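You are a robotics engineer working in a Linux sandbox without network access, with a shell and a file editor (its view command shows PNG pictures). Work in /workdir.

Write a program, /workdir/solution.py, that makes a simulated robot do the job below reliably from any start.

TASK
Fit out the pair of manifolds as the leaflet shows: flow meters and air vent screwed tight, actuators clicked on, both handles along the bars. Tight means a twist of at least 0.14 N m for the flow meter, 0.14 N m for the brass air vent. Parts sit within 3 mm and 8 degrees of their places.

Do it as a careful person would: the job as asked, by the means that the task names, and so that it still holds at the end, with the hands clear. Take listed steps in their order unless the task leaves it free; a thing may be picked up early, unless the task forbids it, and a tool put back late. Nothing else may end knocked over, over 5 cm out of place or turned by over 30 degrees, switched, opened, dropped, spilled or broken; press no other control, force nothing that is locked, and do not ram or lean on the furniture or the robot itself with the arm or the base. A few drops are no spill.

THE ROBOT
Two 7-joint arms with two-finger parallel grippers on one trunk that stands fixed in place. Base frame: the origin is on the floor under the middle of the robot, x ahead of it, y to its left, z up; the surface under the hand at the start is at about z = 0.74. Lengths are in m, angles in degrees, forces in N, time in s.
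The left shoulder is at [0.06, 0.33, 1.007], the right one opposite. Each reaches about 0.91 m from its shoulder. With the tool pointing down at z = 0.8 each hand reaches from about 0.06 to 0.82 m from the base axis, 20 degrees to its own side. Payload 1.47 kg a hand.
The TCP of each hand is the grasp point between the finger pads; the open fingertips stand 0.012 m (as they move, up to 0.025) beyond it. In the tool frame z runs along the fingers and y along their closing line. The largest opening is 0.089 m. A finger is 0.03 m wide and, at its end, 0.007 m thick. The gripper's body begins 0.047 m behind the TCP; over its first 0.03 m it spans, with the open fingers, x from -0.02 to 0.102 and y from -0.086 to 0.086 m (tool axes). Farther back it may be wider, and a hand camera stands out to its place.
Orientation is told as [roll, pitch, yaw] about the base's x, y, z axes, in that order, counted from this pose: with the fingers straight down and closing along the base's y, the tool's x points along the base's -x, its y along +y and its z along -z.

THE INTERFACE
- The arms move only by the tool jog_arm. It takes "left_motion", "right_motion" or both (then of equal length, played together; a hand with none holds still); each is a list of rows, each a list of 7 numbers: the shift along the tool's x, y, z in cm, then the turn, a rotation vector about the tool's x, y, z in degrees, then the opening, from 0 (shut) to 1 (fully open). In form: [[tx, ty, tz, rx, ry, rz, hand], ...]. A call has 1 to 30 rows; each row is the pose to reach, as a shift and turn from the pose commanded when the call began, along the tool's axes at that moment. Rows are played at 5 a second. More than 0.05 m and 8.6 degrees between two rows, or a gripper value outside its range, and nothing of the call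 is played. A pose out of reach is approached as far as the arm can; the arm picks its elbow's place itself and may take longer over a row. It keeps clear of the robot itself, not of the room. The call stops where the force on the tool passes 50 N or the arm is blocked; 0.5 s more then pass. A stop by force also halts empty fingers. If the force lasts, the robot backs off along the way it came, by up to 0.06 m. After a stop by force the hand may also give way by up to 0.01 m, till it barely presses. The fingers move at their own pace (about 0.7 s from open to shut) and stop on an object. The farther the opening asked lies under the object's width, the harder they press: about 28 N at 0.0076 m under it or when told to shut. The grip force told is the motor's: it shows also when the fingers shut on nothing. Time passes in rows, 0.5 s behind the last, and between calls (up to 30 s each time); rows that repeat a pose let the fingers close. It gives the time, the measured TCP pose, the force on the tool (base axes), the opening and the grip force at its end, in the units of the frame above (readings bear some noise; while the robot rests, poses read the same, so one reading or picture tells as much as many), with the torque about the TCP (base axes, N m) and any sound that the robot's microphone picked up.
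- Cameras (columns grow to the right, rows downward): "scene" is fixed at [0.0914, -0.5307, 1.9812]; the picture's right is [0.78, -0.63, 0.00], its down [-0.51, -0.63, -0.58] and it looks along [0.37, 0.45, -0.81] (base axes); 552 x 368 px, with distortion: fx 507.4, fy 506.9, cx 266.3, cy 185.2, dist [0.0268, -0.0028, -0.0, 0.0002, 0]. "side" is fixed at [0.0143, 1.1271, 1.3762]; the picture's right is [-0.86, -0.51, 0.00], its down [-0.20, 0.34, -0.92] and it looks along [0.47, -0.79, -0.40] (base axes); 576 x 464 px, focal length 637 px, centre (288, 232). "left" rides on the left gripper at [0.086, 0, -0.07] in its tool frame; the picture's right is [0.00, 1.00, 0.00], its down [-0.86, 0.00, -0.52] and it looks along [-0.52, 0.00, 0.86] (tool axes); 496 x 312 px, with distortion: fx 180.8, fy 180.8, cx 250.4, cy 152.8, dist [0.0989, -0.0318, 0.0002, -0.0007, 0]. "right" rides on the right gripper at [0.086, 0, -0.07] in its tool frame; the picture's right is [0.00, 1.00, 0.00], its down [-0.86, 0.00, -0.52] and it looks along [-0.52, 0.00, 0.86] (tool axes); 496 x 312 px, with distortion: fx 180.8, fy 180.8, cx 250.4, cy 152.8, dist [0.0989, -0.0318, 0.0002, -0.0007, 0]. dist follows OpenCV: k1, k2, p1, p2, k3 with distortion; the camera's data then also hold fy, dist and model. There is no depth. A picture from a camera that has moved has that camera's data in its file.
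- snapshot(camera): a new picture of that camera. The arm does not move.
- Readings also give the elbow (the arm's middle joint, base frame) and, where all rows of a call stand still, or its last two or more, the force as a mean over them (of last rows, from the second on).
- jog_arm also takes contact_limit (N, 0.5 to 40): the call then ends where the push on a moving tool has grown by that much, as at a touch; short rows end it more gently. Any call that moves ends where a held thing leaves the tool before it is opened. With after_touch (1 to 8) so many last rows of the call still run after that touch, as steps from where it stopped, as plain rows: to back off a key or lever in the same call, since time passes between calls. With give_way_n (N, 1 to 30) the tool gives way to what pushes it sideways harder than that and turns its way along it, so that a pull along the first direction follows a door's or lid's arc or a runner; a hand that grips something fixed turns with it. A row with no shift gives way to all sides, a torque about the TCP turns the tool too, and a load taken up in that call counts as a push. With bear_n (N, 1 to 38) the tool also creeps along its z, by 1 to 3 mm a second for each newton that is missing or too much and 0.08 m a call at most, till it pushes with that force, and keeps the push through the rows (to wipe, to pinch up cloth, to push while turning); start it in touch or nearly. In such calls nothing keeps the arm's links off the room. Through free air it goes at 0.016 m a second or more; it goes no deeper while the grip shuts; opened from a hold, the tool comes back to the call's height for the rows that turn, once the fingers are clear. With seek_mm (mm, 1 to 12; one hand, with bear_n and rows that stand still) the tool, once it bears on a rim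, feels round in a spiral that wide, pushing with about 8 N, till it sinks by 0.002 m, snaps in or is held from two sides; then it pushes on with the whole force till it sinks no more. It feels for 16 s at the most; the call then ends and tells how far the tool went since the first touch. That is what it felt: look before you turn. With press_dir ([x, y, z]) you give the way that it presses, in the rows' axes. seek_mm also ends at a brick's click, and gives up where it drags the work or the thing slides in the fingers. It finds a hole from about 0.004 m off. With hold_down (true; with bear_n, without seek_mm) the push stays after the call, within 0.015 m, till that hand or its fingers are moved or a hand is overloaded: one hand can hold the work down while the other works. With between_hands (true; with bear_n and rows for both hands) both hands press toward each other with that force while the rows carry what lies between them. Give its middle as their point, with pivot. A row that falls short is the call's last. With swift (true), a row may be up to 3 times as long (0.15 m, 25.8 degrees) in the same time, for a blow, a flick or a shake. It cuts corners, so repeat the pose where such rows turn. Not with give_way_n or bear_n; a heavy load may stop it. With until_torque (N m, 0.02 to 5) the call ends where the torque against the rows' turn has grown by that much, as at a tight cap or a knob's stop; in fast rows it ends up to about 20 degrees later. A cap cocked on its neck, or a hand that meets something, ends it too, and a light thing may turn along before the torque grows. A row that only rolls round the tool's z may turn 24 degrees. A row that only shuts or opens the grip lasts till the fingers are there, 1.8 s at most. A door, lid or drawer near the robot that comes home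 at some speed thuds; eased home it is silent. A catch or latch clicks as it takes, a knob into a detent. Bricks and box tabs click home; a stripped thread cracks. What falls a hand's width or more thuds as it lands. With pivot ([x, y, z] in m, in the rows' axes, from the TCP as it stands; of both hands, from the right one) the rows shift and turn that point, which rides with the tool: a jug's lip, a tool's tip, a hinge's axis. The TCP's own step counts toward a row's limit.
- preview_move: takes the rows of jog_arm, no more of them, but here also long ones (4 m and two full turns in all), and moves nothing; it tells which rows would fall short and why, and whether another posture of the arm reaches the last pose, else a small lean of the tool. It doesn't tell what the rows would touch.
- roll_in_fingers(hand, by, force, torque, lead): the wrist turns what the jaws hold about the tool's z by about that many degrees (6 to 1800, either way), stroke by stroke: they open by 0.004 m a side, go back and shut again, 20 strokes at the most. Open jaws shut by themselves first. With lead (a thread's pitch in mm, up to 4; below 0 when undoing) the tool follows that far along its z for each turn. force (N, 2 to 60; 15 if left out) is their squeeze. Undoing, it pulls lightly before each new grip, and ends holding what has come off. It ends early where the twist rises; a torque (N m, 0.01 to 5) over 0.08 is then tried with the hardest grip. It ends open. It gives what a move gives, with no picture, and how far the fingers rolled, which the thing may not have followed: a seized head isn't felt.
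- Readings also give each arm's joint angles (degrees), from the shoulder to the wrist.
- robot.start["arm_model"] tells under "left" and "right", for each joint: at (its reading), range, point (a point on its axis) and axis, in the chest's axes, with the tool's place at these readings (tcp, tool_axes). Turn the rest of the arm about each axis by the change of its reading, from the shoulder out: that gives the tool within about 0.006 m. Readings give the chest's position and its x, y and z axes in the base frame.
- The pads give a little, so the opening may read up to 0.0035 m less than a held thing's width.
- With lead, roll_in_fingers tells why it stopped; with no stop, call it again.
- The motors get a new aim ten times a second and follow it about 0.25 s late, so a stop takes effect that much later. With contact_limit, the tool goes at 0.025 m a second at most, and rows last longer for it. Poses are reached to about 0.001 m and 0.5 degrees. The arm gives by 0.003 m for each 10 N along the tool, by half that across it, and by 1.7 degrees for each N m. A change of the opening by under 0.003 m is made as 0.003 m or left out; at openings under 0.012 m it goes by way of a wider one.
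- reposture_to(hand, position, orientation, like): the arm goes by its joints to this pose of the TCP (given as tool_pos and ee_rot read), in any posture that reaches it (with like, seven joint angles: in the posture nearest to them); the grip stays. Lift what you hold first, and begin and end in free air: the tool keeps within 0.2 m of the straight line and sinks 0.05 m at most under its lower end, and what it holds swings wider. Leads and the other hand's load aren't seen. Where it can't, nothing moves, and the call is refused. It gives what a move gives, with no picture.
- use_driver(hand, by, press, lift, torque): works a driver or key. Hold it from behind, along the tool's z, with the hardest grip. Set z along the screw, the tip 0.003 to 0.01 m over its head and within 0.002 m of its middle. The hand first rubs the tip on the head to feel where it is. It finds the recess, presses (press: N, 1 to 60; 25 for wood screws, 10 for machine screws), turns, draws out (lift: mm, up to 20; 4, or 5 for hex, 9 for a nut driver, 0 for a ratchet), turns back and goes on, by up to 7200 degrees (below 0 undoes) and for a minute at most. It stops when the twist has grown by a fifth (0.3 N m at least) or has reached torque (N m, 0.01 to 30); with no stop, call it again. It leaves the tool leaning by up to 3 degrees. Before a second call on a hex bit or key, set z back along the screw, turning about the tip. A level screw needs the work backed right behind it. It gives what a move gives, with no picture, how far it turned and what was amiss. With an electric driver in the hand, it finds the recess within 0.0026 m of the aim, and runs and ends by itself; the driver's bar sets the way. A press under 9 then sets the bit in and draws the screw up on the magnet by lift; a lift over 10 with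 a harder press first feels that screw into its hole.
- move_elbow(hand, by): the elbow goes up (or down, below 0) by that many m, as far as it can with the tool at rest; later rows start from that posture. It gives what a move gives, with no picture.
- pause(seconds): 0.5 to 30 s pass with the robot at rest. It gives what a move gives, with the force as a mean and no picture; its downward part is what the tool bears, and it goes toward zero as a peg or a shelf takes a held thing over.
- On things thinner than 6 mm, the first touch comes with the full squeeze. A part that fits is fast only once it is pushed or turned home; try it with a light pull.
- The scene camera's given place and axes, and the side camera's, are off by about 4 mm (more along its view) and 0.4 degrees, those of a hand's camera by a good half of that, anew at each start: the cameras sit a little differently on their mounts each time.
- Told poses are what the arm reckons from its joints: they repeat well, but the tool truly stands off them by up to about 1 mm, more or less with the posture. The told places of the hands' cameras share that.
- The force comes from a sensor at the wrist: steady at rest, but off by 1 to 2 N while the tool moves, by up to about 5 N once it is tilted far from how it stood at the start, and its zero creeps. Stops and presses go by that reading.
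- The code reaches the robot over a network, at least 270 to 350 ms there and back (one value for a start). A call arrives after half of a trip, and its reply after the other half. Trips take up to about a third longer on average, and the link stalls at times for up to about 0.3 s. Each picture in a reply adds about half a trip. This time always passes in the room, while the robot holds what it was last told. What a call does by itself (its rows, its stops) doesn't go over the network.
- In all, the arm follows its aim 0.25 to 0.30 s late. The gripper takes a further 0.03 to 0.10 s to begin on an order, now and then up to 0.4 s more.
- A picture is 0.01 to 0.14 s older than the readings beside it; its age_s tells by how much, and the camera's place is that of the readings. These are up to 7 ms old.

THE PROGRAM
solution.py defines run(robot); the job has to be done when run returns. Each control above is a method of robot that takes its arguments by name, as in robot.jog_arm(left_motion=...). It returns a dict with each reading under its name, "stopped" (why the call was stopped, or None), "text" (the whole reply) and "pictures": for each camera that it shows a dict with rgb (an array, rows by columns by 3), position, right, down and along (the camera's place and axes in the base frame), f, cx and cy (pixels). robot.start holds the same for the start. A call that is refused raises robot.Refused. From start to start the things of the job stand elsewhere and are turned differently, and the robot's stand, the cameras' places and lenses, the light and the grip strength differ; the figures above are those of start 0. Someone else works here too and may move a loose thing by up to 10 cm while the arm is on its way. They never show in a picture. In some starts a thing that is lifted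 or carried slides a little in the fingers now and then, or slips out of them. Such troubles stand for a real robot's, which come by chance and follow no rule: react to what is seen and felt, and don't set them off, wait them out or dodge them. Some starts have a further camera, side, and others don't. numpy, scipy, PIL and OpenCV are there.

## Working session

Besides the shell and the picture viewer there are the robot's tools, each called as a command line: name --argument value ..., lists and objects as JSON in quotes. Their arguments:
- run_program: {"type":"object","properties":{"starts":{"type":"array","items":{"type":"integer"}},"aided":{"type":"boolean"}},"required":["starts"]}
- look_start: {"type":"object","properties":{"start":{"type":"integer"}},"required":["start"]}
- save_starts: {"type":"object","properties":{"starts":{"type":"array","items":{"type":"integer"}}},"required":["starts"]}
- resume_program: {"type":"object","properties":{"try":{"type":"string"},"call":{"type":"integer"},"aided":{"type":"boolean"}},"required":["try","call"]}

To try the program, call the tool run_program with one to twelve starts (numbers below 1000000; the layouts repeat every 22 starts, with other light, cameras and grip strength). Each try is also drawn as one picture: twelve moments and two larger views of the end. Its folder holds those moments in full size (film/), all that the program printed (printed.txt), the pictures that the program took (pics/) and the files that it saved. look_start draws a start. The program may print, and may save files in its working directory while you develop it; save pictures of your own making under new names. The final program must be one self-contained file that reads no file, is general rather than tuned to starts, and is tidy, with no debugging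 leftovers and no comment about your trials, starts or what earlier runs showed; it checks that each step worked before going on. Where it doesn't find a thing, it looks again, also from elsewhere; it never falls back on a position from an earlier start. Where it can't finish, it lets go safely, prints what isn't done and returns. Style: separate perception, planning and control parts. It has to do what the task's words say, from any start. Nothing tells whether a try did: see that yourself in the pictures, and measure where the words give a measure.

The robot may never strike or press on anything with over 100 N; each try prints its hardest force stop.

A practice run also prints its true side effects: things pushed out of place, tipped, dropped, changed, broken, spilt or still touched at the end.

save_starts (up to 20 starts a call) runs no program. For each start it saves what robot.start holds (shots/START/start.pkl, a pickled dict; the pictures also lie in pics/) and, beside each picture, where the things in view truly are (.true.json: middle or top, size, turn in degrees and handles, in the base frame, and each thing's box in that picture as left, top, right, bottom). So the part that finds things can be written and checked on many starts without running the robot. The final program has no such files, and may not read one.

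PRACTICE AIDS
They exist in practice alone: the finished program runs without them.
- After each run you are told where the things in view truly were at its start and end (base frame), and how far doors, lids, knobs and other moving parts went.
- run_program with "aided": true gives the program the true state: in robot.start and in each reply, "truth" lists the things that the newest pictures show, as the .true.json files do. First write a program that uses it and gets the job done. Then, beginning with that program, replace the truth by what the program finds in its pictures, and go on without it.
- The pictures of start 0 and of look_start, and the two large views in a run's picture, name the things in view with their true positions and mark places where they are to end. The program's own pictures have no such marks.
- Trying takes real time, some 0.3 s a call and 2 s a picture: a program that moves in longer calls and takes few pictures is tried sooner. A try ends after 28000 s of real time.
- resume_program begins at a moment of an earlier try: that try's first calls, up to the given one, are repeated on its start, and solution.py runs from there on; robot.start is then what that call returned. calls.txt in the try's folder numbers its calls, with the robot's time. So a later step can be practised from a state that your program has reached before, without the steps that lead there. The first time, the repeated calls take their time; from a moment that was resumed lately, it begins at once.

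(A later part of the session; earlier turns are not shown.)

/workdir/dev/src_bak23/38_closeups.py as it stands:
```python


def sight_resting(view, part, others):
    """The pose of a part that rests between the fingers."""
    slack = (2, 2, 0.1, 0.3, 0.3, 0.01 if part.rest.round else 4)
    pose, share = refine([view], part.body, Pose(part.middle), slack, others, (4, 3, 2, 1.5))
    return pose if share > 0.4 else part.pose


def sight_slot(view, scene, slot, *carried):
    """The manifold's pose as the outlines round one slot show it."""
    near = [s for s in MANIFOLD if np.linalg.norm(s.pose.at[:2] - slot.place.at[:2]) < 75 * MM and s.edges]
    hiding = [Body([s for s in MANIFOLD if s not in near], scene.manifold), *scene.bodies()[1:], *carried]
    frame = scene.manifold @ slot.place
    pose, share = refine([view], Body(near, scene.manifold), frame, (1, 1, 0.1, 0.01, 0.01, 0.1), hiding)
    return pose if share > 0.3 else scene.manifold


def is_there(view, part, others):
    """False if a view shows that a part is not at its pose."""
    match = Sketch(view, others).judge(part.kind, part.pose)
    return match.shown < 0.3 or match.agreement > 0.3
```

```bash
cd /workdir; cat dev/src/35_scene.py dev/src/38_closeups.py dev/src/40_reach.py
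```

```text
class Scene:
    """All that is known of where things are. Once it is upset, a missing part may have fallen over."""

    def __init__(self, manifold):
        self.manifold, self.rack = manifold, None
        self.loose, self.fitted = [], []
        self.looks, self.unread, self.upset = 0, [], False

    def furniture(self):
        bodies = [Body(MANIFOLD, self.manifold), Body(LEAFLET_STAND, self.manifold)]
        return bodies + ([Body(RACK, self.rack)] if self.rack else [])

    def bodies(self, *without):
        return self.furniture() + [part.body for part in self.fitted + self.loose if part not in without]

    def missing(self, kind):
        return kind.count - sum(part.kind is kind for part in self.fitted + self.loose)

    def complete(self):
        return not any(map(self.missing, KINDS))

    def tops(self):
        """The level tops besides the table's, with their heights: the board, the leaflet's shelf and the rack."""
        return [(top, top.corners()[:, 2].max()) for top in (body.pieces()[0] for body in self.furniture())]

    def levels(self, place):
        """The heights at which a thing can rest at a place."""
        over = [(top, level) for top, level in self.tops() if top.distance(np.array([*place[:2], level])) < MM]
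        bare = all(top.corners()[:, 2].min() > TABLE_Z + MM for top, _ in over)
        return [TABLE_Z] * bare + [level for _, level in over]

    def update(self, view):
        """Take in a view. It is put by while the rack is unknown, since that tells how high many parts stand."""
        rack = spot_rack(view, self.furniture()[:2])
        if rack and (self.rack is None or np.linalg.norm(rack.at - self.rack.at) > 15 * MM):
            self.rack, self.loose = rack, [part for part in self.loose if not part.kind.holes]
        self.unread.append(view)
        while self.rack and self.unread:
            self.read(self.unread.pop(0))

    def read(self, view):
        """Check the loose parts against a view, drop those that are gone and add those that are new."""
        self.looks += 1
        sketch = Sketch(view, self.furniture() + [part.body for part in self.fitted])
        for part in sorted(self.loose, key=lambda part: np.linalg.norm(part.middle - view.eye)):
            if self.follow(part, sketch):
                sketch.add(part.body)
            else:
                self.loose.remove(part)
        holes = {tuple(way * np.array(hole)) for kind in KINDS for hole in kind.holes for way in (-1, 1)}
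        for hole in sorted(holes, key=lambda hole: np.linalg.norm(self.in_rack(hole).at - view.eye)):
            self.admit(sketch, self.guess_in_rack(sketch, hole))
        for colour in ("blue", "red", "dark", "brass", "pale") * 2:
            rests = [rest for kind in KINDS for rest in kind.rests
                     if rest.colour == colour and (not rest.tilt or (self.upset and self.missing(kind) > 0))]
            for pixel in sketch.blobs(colour) if rests else ():
                self.admit(sketch, [match for rest in rests for match in self.guess_at(sketch, rest, pixel)])

    def follow(self, part, sketch):
        """Measure a known part anew where the view allows it. False if the view shows that it is gone."""
        match = sketch.judge(part)
        if np.linalg.norm(part.middle - sketch.eye) > SIGHT or match.shown < 0.6:
            return True
        found, share = self.measure(sketch.view, part, part)
        if share < 0.6:
            slid = self.measure(sketch.view, sketch.slide(part, 10 * MM), part)
            found, share = max((found, share), slid, key=lambda measured: measured[1])
        if share < (0.3 if match.agreement > 0.4 and match.novelty > 0.05 else 0.55):
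            return False
        part.seen = self.looks
        moved = np.linalg.norm(found.pose.at - part.pose.at) > 3 * MM
        if share > 0.45 and match.shown > 0.8 and (moved or found.range < 1.15 * part.range):
            part.pose, part.range = found.pose, found.range
        return True

    def measure(self, view, guess, *without):
        """A resting part with its place and its turn refined, and the share of its outline that fits."""
        slack = (4, 4, 0.1, 0.1, 0.1, 0.1 if guess.rest.round else 8)
        pose, share = refine([view], guess.body, Pose(guess.middle), slack, self.bodies(*without))
        part = Part(guess.kind, pose, np.linalg.norm(guess.middle - view.eye), self.looks)
        if part.kind.period == 360 and pose.tilt < 60:
            part.pose = read_dial(view, part)
        return part, share

    def in_rack(self, hole):
        return self.rack @ Pose(np.array([*hole, RACK_TOP - RACK_HOLE]) * MM)

    def guess_in_rack(self, sketch, hole):
        """The matches of the missing parts that may stand in a hole of the rack, which may be turned either way."""
        pose = self.in_rack(hole)
        if any(np.linalg.norm(part.pose.at - pose.at) < 15 * MM for part in self.loose):
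            return []
        return [sketch.judge(Part(kind, pose)) for kind in KINDS
                if self.missing(kind) > 0 and {hole, (-hole[0], -hole[1])} & set(kind.holes)]

    def guess_at(self, sketch, rest, pixel):
        """The two best matches of a part that rests in some way on some top so as to show at a pixel."""
        matches, mark, tops = [], rest.pose.apply(rest.mark), self.tops()
        for level in (TABLE_Z, *(level for _, level in tops)):
            sunk = RACK_HOLE * MM if level == tops[-1][1] and rest.kind.holes and not rest.tilt else 0.0
            middle = sketch.on_level(pixel, level - sunk + mark[2])
            if np.linalg.norm(middle - sketch.eye) < SIGHT and level in self.levels(middle):
                for axes in (turn("z", yaw) for yaw in rest.yaws):
                    part = Part(rest.kind, Pose(middle - axes @ mark, axes) @ rest.pose)
                    matches.append(sketch.judge(sketch.slide(sketch.slide(part, 20 * MM), 5 * MM)))
        return sorted(matches, key=lambda match: -match.gain)[:2]

    def admit(self, sketch, matches):
        """Add the part that fits best by its colours and its outline, if one fits at all."""
        options = []
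        for match in sorted(matches, key=lambda match: -match.gain)[:5]:
            if match.shown > 0.7 and match.agreement > 0.3 and np.linalg.norm(match.part.middle - sketch.eye) < SIGHT:
                part, share = self.measure(sketch.view, match.part)
                plain = match.agreement > 0.45 and match.novelty > 0.12 and match.spill < 0.25
                if share > (0.45 if plain else 0.7):
                    options.append((share * max(match.gain, 1), part))
        if not options:
            return
        part = max(options, key=lambda option: option[0])[1]
        if self.missing(part.kind) <= 0:
            unseen = [other for other in self.loose if other.kind is part.kind and other.seen < self.looks]
            if not unseen:
                return
            self.loose.remove(min(unseen, key=lambda other: np.linalg.norm(other.pose.at - part.pose.at)))
        self.loose.append(part)
        sketch.add(part.body)


def read_dial(view, part):
    """A thermometer's pose, turned about its axis so that x points to the top of its dial."""
    angles = np.arange(0, 360, 3)
    spokes = np.array([turn("z", angle)[:, 0] for angle in angles])[:, None] * np.arange(3, 10)[:, None] * MM
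    shades = sample(view.image, view.project(part.pose.apply(spokes + [0, 0, 27.6 * MM]))).mean(1)
    other = 0 if part.kind.colour == "blue" else 2
    darkness = -cv2.GaussianBlur(np.tile(shades[:, [1, other]].mean(1), 3)[None], (0, 0), 1.5)[0, len(angles):-len(angles)]
    return part.pose @ Pose.upright(0, 0, 0, angles[darkness.argmax()] - NEEDLE)


def sight_resting(view, part, others):
    """The pose of a part that rests between the fingers, or None if it is not there."""
    slack = (2, 2, 0.1, 0.3, 0.3, 0.01 if part.rest.round else 4)
    pose, share = refine([view], part.body, Pose(part.middle), slack, others, (4, 3, 2, 1.5))
    return pose if share > 0.33 else None


def sight_height(view, body, shifts, others):
    """The pose of a body that may be off by any of some heights in millimetres, or None if it is not there."""
    across = turn("z", bearing(view.tool.axes[:, 1]))
    options = []
    for shift in shifts:
        guess = Body(body.solids, body.pose.raised(shift * MM))
        frame = Pose(guess.corners().mean(0), across)
        pose, share = refine([view], guess, frame, (0.5, 0.5, 2, 1, 0.01, 0.01), others)
        options.append((share - 0.08 * bool(shift) - 0.002 * abs(shift), pose))
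    share, pose = max(options, key=lambda option: option[0])
    return pose if share > 0.3 else None


def sight_fitted(view, part, others):
    """The pose of a part that has been put in its place, where it may sit too high, or None if it is not there."""
    pose = sight_height(view, part.body, np.arange(-2.5, 23, 2.5), others)
    return pose if pose and Sketch(view, others).judge(Part(part.kind, pose)).agreement > 0.4 else None


def sight_slot(view, scene, slot, *carried):
    """The manifold's pose as the outlines round one slot show it."""
    near = [s for s in MANIFOLD if np.linalg.norm(s.pose.at[:2] - slot.place.at[:2]) < 75 * MM and s.edges]
    hiding = [Body([s for s in MANIFOLD if s not in near], scene.manifold), *scene.bodies()[1:], *carried]
    frame = scene.manifold @ slot.place
    pose, share = refine([view], Body(near, scene.manifold), frame, (1, 1, 0.1, 0.01, 0.01, 0.1), hiding)
    return pose if share > 0.3 else scene.manifold


# ======================================================================
# Planning
# ======================================================================

ROW_SHIFT, ROW_TURN = 40 * MM, 8.3
STRETCH = (0.25, 0.638)
TWIST_RANGE, TWIST_BIAS = 169, 19
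HOME_JOINTS = [0, -20, 0, 125, 0, 75, 0]


def attitude(heading, lean):
    """Tool axes with the camera on the side of the heading and the fingers leaning that way."""
    return turn("z", heading) @ turn("y", -lean) @ np.diag([1.0, -1.0, -1.0])


def swing_and_heading(axes):
    """Split tool axes into the rotation vector that tilts an upright tool and that tool's heading."""
    x, y, z = axes[:, 2]
    out = np.hypot(x, y)
    swing = np.array([y, -x, 0]) / max(out, 1e-9) * np.degrees(np.arctan2(out, -z))
    return swing, bearing(turn_about(-swing) @ axes[:, 0])


def slant(tool):
    """How far the fingers lean from straight down."""
    return 180 - tool.tilt


def arc(start, axis, first, last):
    """Poses, a row apart, between two angles clockwise of a pose about the vertical through a point."""
    count = max(1, int(np.ceil(abs(last - first) / ROW_TURN)))
    return [start.spun(turn("z", -angle), axis) for angle in np.linspace(first, last, count + 1)[1:]]


class Reach:
    """Where one arm can put its tool, and in what posture. side is 1 for the left arm and -1 for the right one."""

    def __init__(self, model, chest):
        self.told, self.limits = np.array(model["at"]), np.array(model["range"])
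        self.points, self.axes = chest.apply(model["point"]), np.array(model["axis"]) @ chest.axes.T
        self.told_tool = chest @ Pose(np.array(model["tcp"]), squared(model["tool_axes"]))
        self.shoulder, self.side = self.points[0], np.sign(self.points[0, 1])
        self.home = Pose(np.array([0.42, 0.42 * self.side, 1.03]), attitude(0, 0))

    def chain(self, joints):
        """The tool's pose, a point on each joint's axis and those axes."""
        turns = Rotation.from_rotvec(self.axes * (joints - self.told)[:, None], degrees=True).as_matrix()
        moved, points, axes = ORIGIN, [], []
        for point, axis, rotation in zip(self.points, self.axes, turns):
            points.append(moved.apply(point))
            axes.append(moved.axes @ axis)
            moved = moved @ Pose(point - rotation @ point, rotation)
        return moved @ self.told_tool, np.array(points), np.array(axes)

    def follow(self, joints, poses):
        """The joint angles at each of some poses, which the arm reaches by the least change of its joints."""
        for pose in poses:
            tool, points, axes = self.chain(joints)
            slopes = np.vstack([np.cross(axes, tool.at - points).T, axes.T])
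            miss = np.r_[pose.at - tool.at, cv2.Rodrigues(pose.axes @ tool.axes.T)[0][:, 0]]
            joints = joints + np.degrees(slopes.T @ np.linalg.solve(slopes @ slopes.T + 1e-5 * np.eye(6), miss))
            yield joints

    def postures(self, joints, *corners):
        """The joint angles all along a glide through some poses."""
        poses = [self.chain(joints)[0]]
        for corner in corners:
            poses += [*self.glide(poses[-1], corner, 25 * MM), corner]
        return list(self.follow(joints, poses))

    @cached_property
    def home_joints(self):
        return self.postures(np.array(HOME_JOINTS, float), self.home)[-1]

    def sound(self, joints):
        """Whether a posture has the elbow bent, the wrist unflipped and room in the joints that bend."""
        room = np.minimum(joints - self.limits[:, 0], self.limits[:, 1] - joints)
        return joints[3] > 38 and abs(joints[4]) < 100 and room[1::2].min() > 4

    def forearm(self, joints):
        """The forearm's frame at the wrist: z along the axis that the wrist bends about, x toward the elbow."""
        _, points, axes = self.chain(joints)
        back = axes[4] * np.sign(axes[4] @ (points[3] - points[5]))
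        return Pose(points[5], np.c_[back, np.cross(axes[5], back), axes[5]])

    def azimuth(self, point):
        return bearing(point - self.shoulder)

    def twist(self, point, heading):
        """How far the wrist is wound. It goes farther toward the other arm, where the elbow swings out to help."""
        return wrap(heading - self.azimuth(point) + self.side * TWIST_BIAS) - self.side * TWIST_BIAS

    def stretch(self, tool):
        """The distance from the shoulder to the wrist."""
        pointing = tool.axes[:, 2]
        flange = tool.at - 0.247 * pointing - self.shoulder
        across = flange - (flange @ pointing) * pointing
        return np.linalg.norm(flange - 0.076 * across / np.linalg.norm(across))

    def strain(self, tool, slack=0.0):
        """A cost that grows toward the limits of the joints and is infinite beyond them."""
        stretch = self.stretch(tool) - slack
        if not STRETCH[0] < stretch < STRETCH[1]:
            return np.inf
        swing, heading = swing_and_heading(tool.axes)
        twist = self.twist(tool.at, heading)
        if abs(twist + self.side * TWIST_BIAS) > TWIST_RANGE - np.linalg.norm(swing) / 2 + slack / MM:
            return np.inf
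        return (twist / 150) ** 2 + 2 * ramp(stretch, 0.59, STRETCH[1]) ** 2

    def inward(self, tool, distance):
        """A pose drawn level toward the shoulder."""
        return tool.moved(-distance * turn("z", self.azimuth(tool.at))[:, 0])

    def within(self, tool):
        """A pose, drawn in as far as it takes to reach it."""
        return self.inward(tool, 1.2 * max(0.0, self.stretch(tool) - STRETCH[1] + 10 * MM))

    def glide(self, start, goal, step=ROW_SHIFT):
        """Poses in a straight line, a row apart, along which the wrist does not wind up."""
        ends = []
        for tool in (start, goal):
            swing, heading = swing_and_heading(tool.axes)
            ends.append(np.r_[tool.at, swing, self.azimuth(tool.at) + self.twist(tool.at, heading)])
        change = ends[1] - ends[0]
        count = max(np.linalg.norm(change[:3]) / step, (np.linalg.norm(change[3:6]) + abs(change[6])) / ROW_TURN, 1)
        return [Pose(values[:3], turn_about(values[3:6]) @ attitude(values[6], 0))
                for values in np.linspace(*ends, int(np.ceil(count)) + 1)[1:]]


@lru_cache(maxsize=32)
def hand_cloud(opening):
    """Points that cover the hand, in the tool frame."""
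    return np.vstack([Body([solid], ORIGIN).surface(6 * MM if solid.colour == "dark" else 9 * MM)
                      for solid in (*finger_solids(opening), PALM, *WRIST)])


FOREARM_CLOUD = Body(FOREARM, ORIGIN).surface(12 * MM)


class Room:
    """The distance to the nearest body, kept on a grid for quick tests of clearance."""
    STEP, FAR = 4 * MM, 24 * MM
    LOW, HIGH = np.array([0.28, -0.72, TABLE_Z]), np.array([1.08, 0.82, 1.18])

    def __init__(self, bodies, base=None):
        shape = ((self.HIGH - self.LOW) / self.STEP).astype(int)
        self.grid = base.grid.copy() if base else np.full(shape, self.FAR, np.float32)
        for piece in (piece for body in bodies for piece in body.pieces()):
            corners = piece.corners()
            low, high = (np.clip((limit - self.LOW) / self.STEP + 1, 0, shape).astype(int)
                         for limit in (corners.min(0) - self.FAR, corners.max(0) + self.FAR))
            window = tuple(slice(a, b) for a, b in zip(low, high))
            nodes = np.moveaxis(np.mgrid[window], 0, -1) * self.STEP + self.LOW
            self.grid[window] = np.minimum(self.grid[window], piece.distance(nodes))

    def clearance(self, cloud, tool, floor=TABLE_Z + 1.5 * MM):
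        """The least gap between the bodies and a cloud at a pose; nil if it reaches below the floor."""
        points = tool.apply(cloud)
        if points[:, 2].min() < floor:
            return 0.0
        return map_coordinates(self.grid, ((points - self.LOW) / self.STEP).T, order=1, mode="nearest").min()
```

```bash
cd /workdir; cat dev/src/45_plan.py
```

```text
PLAY = 9 * MM
TIGHT, ROOMY, TRAVEL_GAP, FOREARM_GAP = 2 * MM, 10 * MM, 15 * MM, 10 * MM
OVER_PARTS = TABLE_Z + 0.09
HOVER, BERTH_HEIGHT = 25 * MM, 0.09
LOW_WRIST, STEEP = 25, 42
TURN_STEP, FINE_STEP = 15, 5
FIRST_TURN = 45
AWKWARD = 7.0
BERTHS = np.array(list(product(np.arange(0.46, 0.67, 0.05), np.arange(-0.53, 0.58, 0.055), [TABLE_Z])))


class Mishap(Exception):
    """A step cannot be done, or did not go as planned."""


@dataclass(frozen=True)
class Grip:
    """A way to take a resting part.

    lean and spin are the tool's lean and heading in the ground frame, rise is
    how far up the band the pads begin and shift how far ahead they stand.
    """
    rest: Rest
    lean: float
    shift: float
    rise: float
    spin: float

    @cached_property
    def tool(self):
        """The tool's pose in the ground frame."""
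        axes, lean, way = attitude(self.spin, self.lean), np.radians(abs(self.lean)), np.copysign(1, self.lean)
        inset = (np.interp(abs(self.lean), (0, 25), (15.5, 8)) * np.cos(lean) - 7 * np.sin(lean)) * MM
        corner = turn("z", self.spin) @ [self.shift - way * inset, 0, self.rest.band[0] + self.rise]
        return Pose(corner - axes @ [-way * 15.5 * MM, 0, tip_reach(self.rest.width)], axes)

    @property
    def cost(self):
        lean = abs(self.lean) / 20 + max(0, self.lean - STEEP) / 10 + (self.lean < 0) / 2
        return lean + (self.rise + abs(self.shift)) / (8 * MM)


@lru_cache(maxsize=None)
def grips(rest, step=TURN_STEP):
    """The grips for a rest, with headings so many degrees apart."""
    backward = (-25, -20, -10, 0) if rest.tilt else (-10, -7.5, -5, -2.5, 0)
    stances = [*product(range(0, 66, min(step, 10))[1:], [0]), *product(backward, (0, 4 * MM, 8 * MM))]
    rises = [rise for rise in np.array([2.5, 7, 13, 20]) * MM if rise < max(np.ptp(rest.band) - 7 * MM, 3 * MM)]
    spins = range(0, 360, step if rest.round else 180)
    return [Grip(rest, *stance, *more) for stance in stances for more in product(rises, spins)]


@dataclass(frozen=True)
class Fetch:
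    """Which hand takes which part and how, and for what slot; for none if it is only to be put down elsewhere.

    The last back metres of the hand's way run along the fingers.
    """
    hand: str
    part: Part
    grip: Grip
    back: float
    slot: Slot

    @property
    def tool(self):
        return self.part.ground @ self.grip.tool

    @property
    def opening(self):
        return self.grip.rest.width + PLAY

    def load(self, tool):
        """The part as the jaws hold it once they have shut at a pose, squared it and brought it to their middle."""
        held = tool.inverse() @ self.part.pose
        middle = (tool.inverse() @ self.part.ground).apply(UP * np.mean(self.grip.rest.band))
        if self.part.kind.span and not self.grip.rest.tilt:
            square = np.cross(held.axes[:, 1], [0, np.sign(held.axes[1, 1]), 0])
        else:
            square = np.cross(held.axes[:, 2], [0, -held.axes[1, 2], 0])
        held = held.spun(turn_about(np.degrees(square)), middle).moved([0, -middle[1], 0])
        return Load(self.part.kind, held, self.grip.rest.width)

    def way(self):
        """The tool's poses from the grip to where the fingertips are over all loose parts."""
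        drawn = self.tool.moved(-self.back * self.tool.axes[:, 2])
        lowest = drawn.apply(hand_cloud(self.grip.rest.width))[:, 2].min()
        level = max(OVER_PARTS, self.part.body.corners()[:, 2].max() + 15 * MM) + 3 * MM
        return [self.tool, *[drawn] * bool(self.back), drawn.raised(level - lowest)]


@dataclass(frozen=True)
class Load:
    """A part between the jaws, with its pose in the tool frame and the pose at which the camera shows it."""
    kind: Kind
    pose: Pose
    width: float
    shown: Pose = None

    def moved(self, shift):
        return replace(self, pose=self.pose.moved(shift), shown=self.shown.moved(shift))

    @property
    def points(self):
        return self.pose.apply(self.kind.points)

    def key(self):
        """What tells this hold from others."""
        return tuple(np.r_[self.pose.at * 10, self.pose.axes[:, 2], self.pose.axes[:, 0] * bool(self.kind.period)].round(2))


def cheapest(options, *costs):
    """The option with the least sum of the costs, and that sum. Later costs are reckoned only where they matter."""
    best, least = None, np.inf
    for total, option in sorted(((costs[0](option), option) for option in options), key=lambda pair: pair[0]):
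        for cost in costs[1:]:
            if total < least:
                total += cost(option)
        if total < least:
            best, least = option, total
    return best, least


def crowding(room, opening, way):
    """A cost that grows as a hand passes closer to things on a way that only shifts it; infinite if too close."""
    gap = ROOMY
    for start, end in zip(way, way[1:]):
        for shift in np.linspace(0, end.at - start.at, 2 + int(np.linalg.norm(end.at - start.at) / (14 * MM))):
            gap = min(gap, room.clearance(hand_cloud(opening), start.moved(shift)))
            if gap < TIGHT:
                return np.inf
    return 5 * ((ROOMY - gap) / (ROOMY - TIGHT)) ** 2


def forearm_gap(reach, room, joints):
    return room.clearance(FOREARM_CLOUD, reach.forearm(joints), TABLE_Z + FOREARM_GAP)


def cramping(reach, room, way):
    """A cost that grows as the forearm comes closer to things on a way down, and as the wrist comes near flipping."""
    if slant(way[0]) < LOW_WRIST and reach.stretch(way[0]) < 0.62:
        return 0.0
    over = reach.postures(reach.home_joints, reach.within(way[-1].raised(0.06)), way[-1])
    down = reach.postures(over[-1], *way[-2::-1])
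    gap = min(forearm_gap(reach, room, joints) for joints in down)
    if gap < FOREARM_GAP or not all(map(reach.sound, over + down)):
        return np.inf
    return 2 * ramp(gap, Room.FAR, FOREARM_GAP) + max(ramp(joints[5], 30, 0) * (joints[4] / 35) ** 2 for joints in down)


class Planner:
    """Chooses hands, grips and ways that the arms can reach and that keep clear of the scene.

    failures are the tool poses of grips that have come to nothing.
    """

    def __init__(self, scene, reaches):
        self.scene, self.reaches, self.failures = scene, reaches, []
        self.fixed = Room(scene.furniture()[:2])

    def room(self, *without):
        return Room(self.scene.bodies(*without)[2:], self.fixed)

    def column(self, hand, room, opening, tool, height):
        """The cost of bringing a hand straight down to a pose from a height above it."""
        way, reach = [tool, tool.raised(height)], self.reaches[hand]
        return cheapest([way], lambda _: max(map(reach.strain, way)), partial(crowding, room, opening),
                        partial(cramping, reach, room))[1]

    def seating(self, hand, load, slot, room):
        """The best turn of a held part in its slot, and its cost."""
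        rest, lean = (self.scene.manifold @ slot.place).raised(slot.rest), load.pose.inverse().tilt

        @lru_cache(maxsize=None)
        def cost(angle):
            tool = rest @ Pose.upright(0, 0, 0, angle) @ load.pose.inverse()
            return self.column(hand, room, load.width + PLAY, tool, slot.top - slot.rest + HOVER)

        first_turn = range(0, FIRST_TURN + 1, TURN_STEP) if slot.fastening == "thread" else (0,)
        return cheapest(range(0, 360, int(load.kind.period) or TURN_STEP) if lean > 104 else [],
                        lambda angle: (180 - lean) / 20, lambda angle: max(cost((angle - back) % 360) for back in first_turn))

    def berthing(self, hand, load, room):
        """The tool's pose at which to put a held part down on a free spot, as upright as can be, and its cost."""
        reach, ring = self.reaches[hand], np.vstack([circle(radius, 10 * MM, 15 * MM) for radius in (0.02, 0.045)])
        free = [spot for spot in BERTHS if spot[1] * reach.side > -0.1 and room.clearance(ring, Pose(spot)) > 0.02]
        free = sorted(free, key=lambda spot: np.linalg.norm(spot[:2] - reach.shoulder[:2] - [0.56, 0]))[:12]
        options = []
        for lean in range(-25, 71, 5):
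            tool = Pose(np.zeros(3), attitude(0, lean))
            foot, tips = (tool.apply(points)[:, 2].min() for points in (load.points, hand_cloud(load.width)))
            tilt, height = (tool @ load.pose).tilt, -min(foot, tips - 2 * MM)
            for rest in (rest for rest in load.kind.rests if rest.settles[0] <= tilt <= rest.settles[1]):
                cost = rest.tilt / 10 + (abs(lean) + 2 * abs(tilt - rest.tilt)) / 20 + (foot + height) / (4 * MM)
                options += [(cost + abs(aside) / 90 + order / 20,
                             Pose(spot + UP * height, attitude(reach.azimuth(spot) + aside, lean)))
                            for order, spot in enumerate(free) for aside in (0, 25, -25, 90, -90)
                            if abs(aside) == 90 or lean > 30 or not rest.tilt]
        best, cost = cheapest(options, lambda option: option[0],
                              lambda option: self.column(hand, room, load.width + PLAY, option[1], BERTH_HEIGHT))
        return best and best[1], cost

    def best_fetch(self, parts, slot, ignored=()):
        """The best way to take one of some parts, to go straight into a slot or else to be put down."""
        rooms, known = lru_cache(maxsize=None)(lambda part: self.room(part, *ignored)), {}

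        def delivery(fetch):
            load = fetch.load(fetch.tool)
            key = (fetch.hand, *load.key())
            if key not in known and slot:
                known[key] = self.seating(fetch.hand, load, slot, rooms(slot.base and slot.base.part))[1]
            elif key not in known:
                known[key] = self.berthing(fetch.hand, load, rooms(None))[1]
            return known[key]

        def repetition(fetch):
            return 2.0 * sum(fetch.tool.near(tool, 10 * MM, 18) for tool in self.failures)

        for step in (TURN_STEP, FINE_STEP):
            options = [Fetch(hand, part, grip, back, slot) for hand, part in product(self.reaches, parts)
                       if np.linalg.norm(part.pose.at - self.reaches[hand].shoulder) < 0.93
                       for grip in grips(part.rest, step)
                       for back in ((0, 45 * MM) if grip.lean > 0 and (part.rest.tilt or not part.kind.holes) else (0,))]
            best, cost = cheapest(
                options,
                lambda f: f.grip.cost + bool(f.back) / 2 + (f.part.pose.at[1] * self.reaches[f.hand].side < -0.1),
                lambda f: self.reaches[f.hand].strain(f.tool),
                repetition,
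                delivery,
                lambda f: self.reaches[f.hand].strain(f.way()[-1]) / 10,
                lambda f: crowding(rooms(f.part), f.opening, f.way()),
                lambda f: cramping(self.reaches[f.hand], rooms(f.part), f.way()))
            if cost < AWKWARD:
                break
        return best

    def fetch(self, slot, parts):
        """What to take next for a slot: one of some parts, or else a loose part that is in their way, or None."""
        for goal in (slot, None):
            if fetch := self.best_fetch(parts, goal):
                return fetch
        for goal in (slot, None):
            if fetch := self.best_fetch(parts, goal, self.scene.loose):
                others = [part for part in self.scene.loose if part is not fetch.part]
                if clearing := self.best_fetch([part for part in others if self.blocks(Room([part.body]), fetch)], None):
                    return clearing
        return None

    def blocks(self, room, fetch):
        way = fetch.way()
        return np.isinf(crowding(room, fetch.opening, way) + cramping(self.reaches[fetch.hand], room, way))

    def stance(self, slot, busy):
        """The hand, the tool's pose and the clockwise sweep with which to screw a part in."""
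        room, rest = self.room(slot.part), (self.scene.manifold @ slot.place).raised(slot.rest)

        @lru_cache(maxsize=None)
        def cost(hand, grip):
            return self.column(hand, room, slot.kind.width + PLAY, rest @ grip.tool, 0.06)

        def sweep_cost(option):
            hand, grip, sweep = option
            return max(cost(hand, replace(grip, spin=(grip.spin - back) % 360)) for back in range(0, sweep + 1, TURN_STEP))

        options = product(self.reaches, grips(slot.kind.rests[0]), (45, 60, 75, 90, 105))
        best, _ = cheapest(options, lambda o: (o[0] != busy) + o[1].cost + 400 / o[2], sweep_cost)
        if best is None:
            raise Mishap(f"there is no room to turn the {slot.name}")
        return best[0], rest @ best[1].tool, best[2]

    def pressing(self, part, busy):
        """The hand and the tool's pose with which the shut fingertips rest on a part's top."""
        room = self.room(part)
        top = np.array([*part.pose.at[:2], part.body.corners()[:, 2].max()])

        def tool(heading, lean):
            axes = attitude(heading, lean)
            return Pose(top - axes @ [-15.5 * MM * (lean > 0), 0, tip_reach(0)], axes)

        best, _ = cheapest(product(self.reaches, range(0, 360, TURN_STEP), (0, 10, 20, 30)),
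                           lambda o: (o[0] != busy) + o[2] / 8,
                           lambda o: self.column(o[0], room, 0.0, tool(*o[1:]), HOVER))
        if best is None:
            raise Mishap(f"there is no room to press on the {part.kind.name}")
        return best[0], tool(*best[1:])

    def viewpoint(self, hand, target, aside, lean, distance):
        """A free pose from which a hand's camera sees a target, with its heading turned aside from the arm's."""
        reach, room = self.reaches[hand], self.room()
        axes = attitude(reach.azimuth(target) + aside, lean)
        tool = reach.within(Pose(target - axes @ CAMERA.apply([0, 0, distance]), axes))
        for back in np.arange(0, 0.3, 0.02):
            pose = reach.inward(tool, back).raised(back / 3)
            if reach.strain(pose) < np.inf and room.clearance(hand_cloud(OPEN), pose, OVER_PARTS) > TRAVEL_GAP + 4 * MM:
                return pose
        raise Mishap("there is no room to look from")

    def route(self, hand, joints, start, goal, cloud):
        """Corners of a free way between two poses: straight up, across and straight down.

        A way that keeps the posture sound goes before one that does not.
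        """
        reach, room, unsound = self.reaches[hand], self.room(), []

        def free(a, b, gap, floor):
            return all(reach.strain(pose, 4 * MM) < np.inf and room.clearance(cloud, pose, floor) > gap
                       for pose in reach.glide(a, b, 15 * MM))

        for level, detour in product(np.arange(0.85, 1.12, 0.03), (0.0, 0.08, 0.16)):
            out, over = (reach.within(end.raised(level - end.at[2])) if end.at[2] < level - MM else end
                         for end in (start, goal))
            middle = reach.glide(out, over, 5 * MM)
            across = [out, *[reach.within(reach.inward(middle[len(middle) // 2], detour))] * bool(detour), over]
            if not (all(free(a, b, TRAVEL_GAP, OVER_PARTS) for a, b in zip([out, *across], across))
                    and all(free(end, above, 0.5 * MM, TABLE_Z) for end, above in ((start, out), (goal, over)))):
                continue
            corners = [corner for corner in across if corner is not start and corner is not goal] + [goal]
            postures = reach.postures(joints, *corners)
            if min(forearm_gap(reach, room, posture) for posture in postures) > FOREARM_GAP / 2:
                if all(map(reach.sound, postures)):
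                    return corners
                unsound.append(corners)
        if not unsound:
            raise Mishap("there is no free way")
        return unsound[0]
```

```bash
cd /workdir; cat dev/src/50_arm.py
```

```text
# ======================================================================
# Control
# ======================================================================

TOUCH, BUMP, HARDEST_PULL, HARDEST_PUSH = 3.0, 7.0, 15.0, 45.0
PUSH_GIVE, SIDE_GIVE = 0.55 * MM, 0.25 * MM
HEADROOM = 10 * MM
RUN_DOWN, SNUG = 0.13, 0.21
MOST_TURN = 2200


class Dropped(Mishap):
    """A part has left the fingers at a place."""

    def __init__(self, kind, place):
        super().__init__(f"the {kind.name} slipped out of the fingers")
        self.kind, self.place = kind, place


class Link:
    """The robot's controls, its newest readings and the count of the snaps that it has heard."""

    def __init__(self, robot):
        self.robot, self.readings, self.snaps = robot, dict(robot.start), 0

    def call(self, control, **arguments):
        try:
            reply = getattr(self.robot, control)(**arguments)
        except self.robot.Refused as refusal:
            raise Mishap(f"{control} was refused: {refusal}") from refusal
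        self.readings.update(reply)
        self.snaps += any(line.startswith("heard") and "snap" in line for line in reply["text"].splitlines())
        return reply


class Arm:
    """One arm with its gripper and its camera.

    aim and width are the pose and the opening last asked of it, and load is what it holds.
    """

    def __init__(self, link, hand):
        self.link, self.hand = link, hand
        chest = Pose(np.array(link.readings["chest position"]), squared(link.readings["chest axes"]))
        self.reach = Reach(link.readings["arm_model"][hand], chest)
        self.calibration = Calibration()
        self.aim, self.width, self.load = self.tool, OPEN, None

    def reading(self, name):
        return np.array(self.link.readings[f"{self.hand}_{name}"], float)

    @property
    def tool(self):
        axes = Rotation.from_euler("xyz", self.reading("ee_rot"), degrees=True).as_matrix() @ TOOL_DOWN
        return Pose(self.reading("tool_pos"), axes)

    @property
    def joints(self):
        return self.reading("joint angles")

    @property
    def opening(self):
        return float(self.reading("opening"))

    @property
    def force(self):
        return self.reading("ft_force")

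    def twist(self, axis):
        """The torque against a clockwise turn about the vertical through a point."""
        return (self.reading("wrist_torque") + np.cross(self.tool.at - axis, self.force))[2]

    def holds(self, width):
        return -3 * MM < self.opening - width < 4.5 * MM

    def look(self):
        picture = self.link.call("snapshot", camera=self.hand)["pictures"][self.hand]
        return View(picture, self.opening, self.calibration)

    def go_home(self):
        self.link.call("reposture_to", hand=self.hand, position=self.reach.home.at.tolist(), orientation=[0, 0, 180],
                       like=HOME_JOINTS)
        self.aim = self.tool

    def play(self, poses, widths=None, **options):
        """Go through poses and openings in one call. Returns why it stopped early, if it did."""
        widths = widths or [self.width] * len(poses)
        start, steps = self.aim, [self.aim.inverse() @ pose for pose in poses]
        rows = [np.r_[step.at * 100, turn_vector(step.axes), min(width / OPEN, 1)].tolist()
                for step, width in zip(steps, widths)]
        stopped = self.link.call("jog_arm", **{f"{self.hand}_motion": rows}, **options)["stopped"]
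        self.aim, self.width = self.tool if stopped else poses[-1], widths[-1]
        if stopped and "row's line" in stopped:
            line = poses[-1].at - start.at
            self.aim = Pose(start.at + line * ((self.tool.at - start.at) @ line) / (line @ line + 1e-12), poses[-1].axes)
        if self.load and (abs(self.opening - self.load.width) > 5 * MM or "left the tool" in (stopped or "")):
            self.check_load()
        return stopped

    def check_load(self):
        """Let the fingers settle on what is left of a hold that has changed, and report it."""
        load, self.load = self.load, None
        self.play([self.aim] * 4)
        if self.opening < 3 * MM:
            raise Dropped(load.kind, self.tool.apply(load.pose.at))
        self.load = replace(load, width=self.opening)
        raise Mishap(f"the {load.kind.name} has shifted in the fingers")

    def glide(self, goal, step, **options):
        """Go straight to a pose. Returns why it stopped early, if it did."""
        poses = self.reach.glide(self.aim, goal, step)
        for first in range(0, len(poses), 25):
            if stopped := self.play(poses[first:first + 25], **options):
                return stopped
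        return None

    def arrived(self):
        """Whether the tool is at its aim. The aim is drawn toward the tool, all the way if it is far off."""
        shift, rotation = self.tool.at - self.aim.at, turn_vector(self.tool.axes @ self.aim.axes.T)
        near = np.linalg.norm(shift) < 2.2 * MM and np.linalg.norm(rotation) < 1.5
        share = 0.25 if near else 1.0
        self.aim = Pose(self.aim.at + share * shift, turn_about(share * rotation) @ self.aim.axes)
        return near

    def move(self, goal, step=ROW_SHIFT):
        """Go to a pose through free air; if that fails, go back."""
        start, idle = self.aim, np.linalg.norm(self.force)
        for _ in range(3):
            stopped = self.glide(goal, step)
            if not stopped and self.arrived():
                return
            if stopped or np.linalg.norm(self.force) > idle + BUMP:
                break
        self.glide(start, step / 2)
        self.arrived()
        raise Mishap(f"the {self.hand} arm {stopped or 'does not reach its goal'}")

    def rise_to(self, pose):
        """Go straight up to the height of a pose."""
        if pose.at[2] > self.aim.at[2]:
            self.move(self.aim.raised(pose.at[2] - self.aim.at[2]), 12 * MM)

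    def feel(self, goal, limit=TOUCH, step=1.25 * MM):
        """Go slowly toward a pose. True if a touch ended the move."""
        if np.linalg.norm(turn_vector(goal.axes @ self.aim.axes.T)) > 0.5:
            self.play([Pose(self.aim.at, goal.axes)])
        return bool(self.glide(goal, step, contact_limit=limit))

    def approach(self, goal):
        """Go slowly to a pose among things, none of which may be in the way."""
        if self.feel(goal, BUMP, 6 * MM):
            raise Mishap(f"the {self.hand} hand met something on its way")
        if not self.arrived():
            self.move(goal)

    def set_fingers(self, width):
        if self.play([self.aim], [width]):
            self.play([self.aim], [width])

    def release(self):
        self.load = None
        self.set_fingers(self.opening + PLAY)

    def excess(self, rest):
        """How far the load is above a pose."""
        return self.tool.apply(self.load.pose.at)[2] - rest.at[2]

    def lower(self, rest, slot):
        """Let the load down toward its rest in a slot until it touches. False if it meets nothing there."""
        seated = rest @ self.load.pose.inverse()
        self.move(seated.raised(slot.top - slot.rest + HEADROOM))
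        return self.feel(seated.raised(-5 * MM))

    def work_in(self, rest, slot):
        """Push a load that has caught on a rim toward its rest, and feel round for the way if it stays up."""
        self.feel(self.aim.raised(-self.excess(rest) - 5 * MM), slot.push)
        if self.excess(rest) > slot.leeway:
            self.play([self.aim] * 2, bear_n=slot.push, seek_mm=3.5, press_dir=(self.aim.axes.T @ -UP).tolist())
            self.aim = self.tool

    def lift_off(self):
        """Lift the load gently. False if it holds fast."""
        return not self.feel(self.aim.raised(15 * MM), HARDEST_PULL, 2.5 * MM)

    def press(self):
        """Push down ever harder, giving way to the sides, until something snaps; then come back."""
        start, idle, snaps = self.aim, self.force, self.link.snaps
        for _ in range(20):
            margin = HARDEST_PUSH - np.linalg.norm(self.force)
            shift = [*(self.force - idle)[:2] * SIDE_GIVE, -min(4 * MM, margin * PUSH_GIVE)]
            if self.link.snaps > snaps or margin < 1 or self.play([self.aim.moved(shift)]):
                break
        self.play(self.reach.glide(self.aim, start, 8 * MM))

    def regrip(self, start, axis, width):
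        """Let go, swing back about the vertical through a point to a pose, and take hold. Returns the idle twist."""
        back = [self.aim, *arc(start, axis, -turn_vector(self.aim.axes @ start.axes.T)[2], 0), start]
        if self.play(back, [width + PLAY] * len(back)):
            raise Mishap(f"the {self.hand} hand met something as it swung back")
        idle = self.twist(axis)
        self.set_fingers(0)
        if not self.holds(width):
            raise Mishap("the part is not between the fingers")
        return idle

    def snug(self, start, axis, sweep, idle):
        """Turn by small steps. True once the twist shows that the thread is tight."""
        angle, twists = 0, [0.0]
        while angle < sweep:
            step = min(3 if twists[-1] > SNUG / 3 else 7, sweep - angle)
            self.play(arc(start, axis, angle, angle + step))
            angle += step
            twists.append(self.twist(axis) - idle)
            if min(twists[-2:]) > SNUG or twists[-1] > SNUG + 0.1:
                return True
        return min(twists[-8:]) > SNUG - 0.04

    def screw(self, start, axis, sweep, kind):
        """Turn a part clockwise, stroke by stroke, until it is tight."""
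        for _ in range(MOST_TURN // sweep):
            self.regrip(start, axis, kind.width)
            if self.play(arc(start, axis, 0, sweep), until_torque=RUN_DOWN):
                if self.snug(start, axis, sweep, self.regrip(start, axis, kind.width)):
                    return
        raise Mishap(f"the {kind.name} does not come tight")
```

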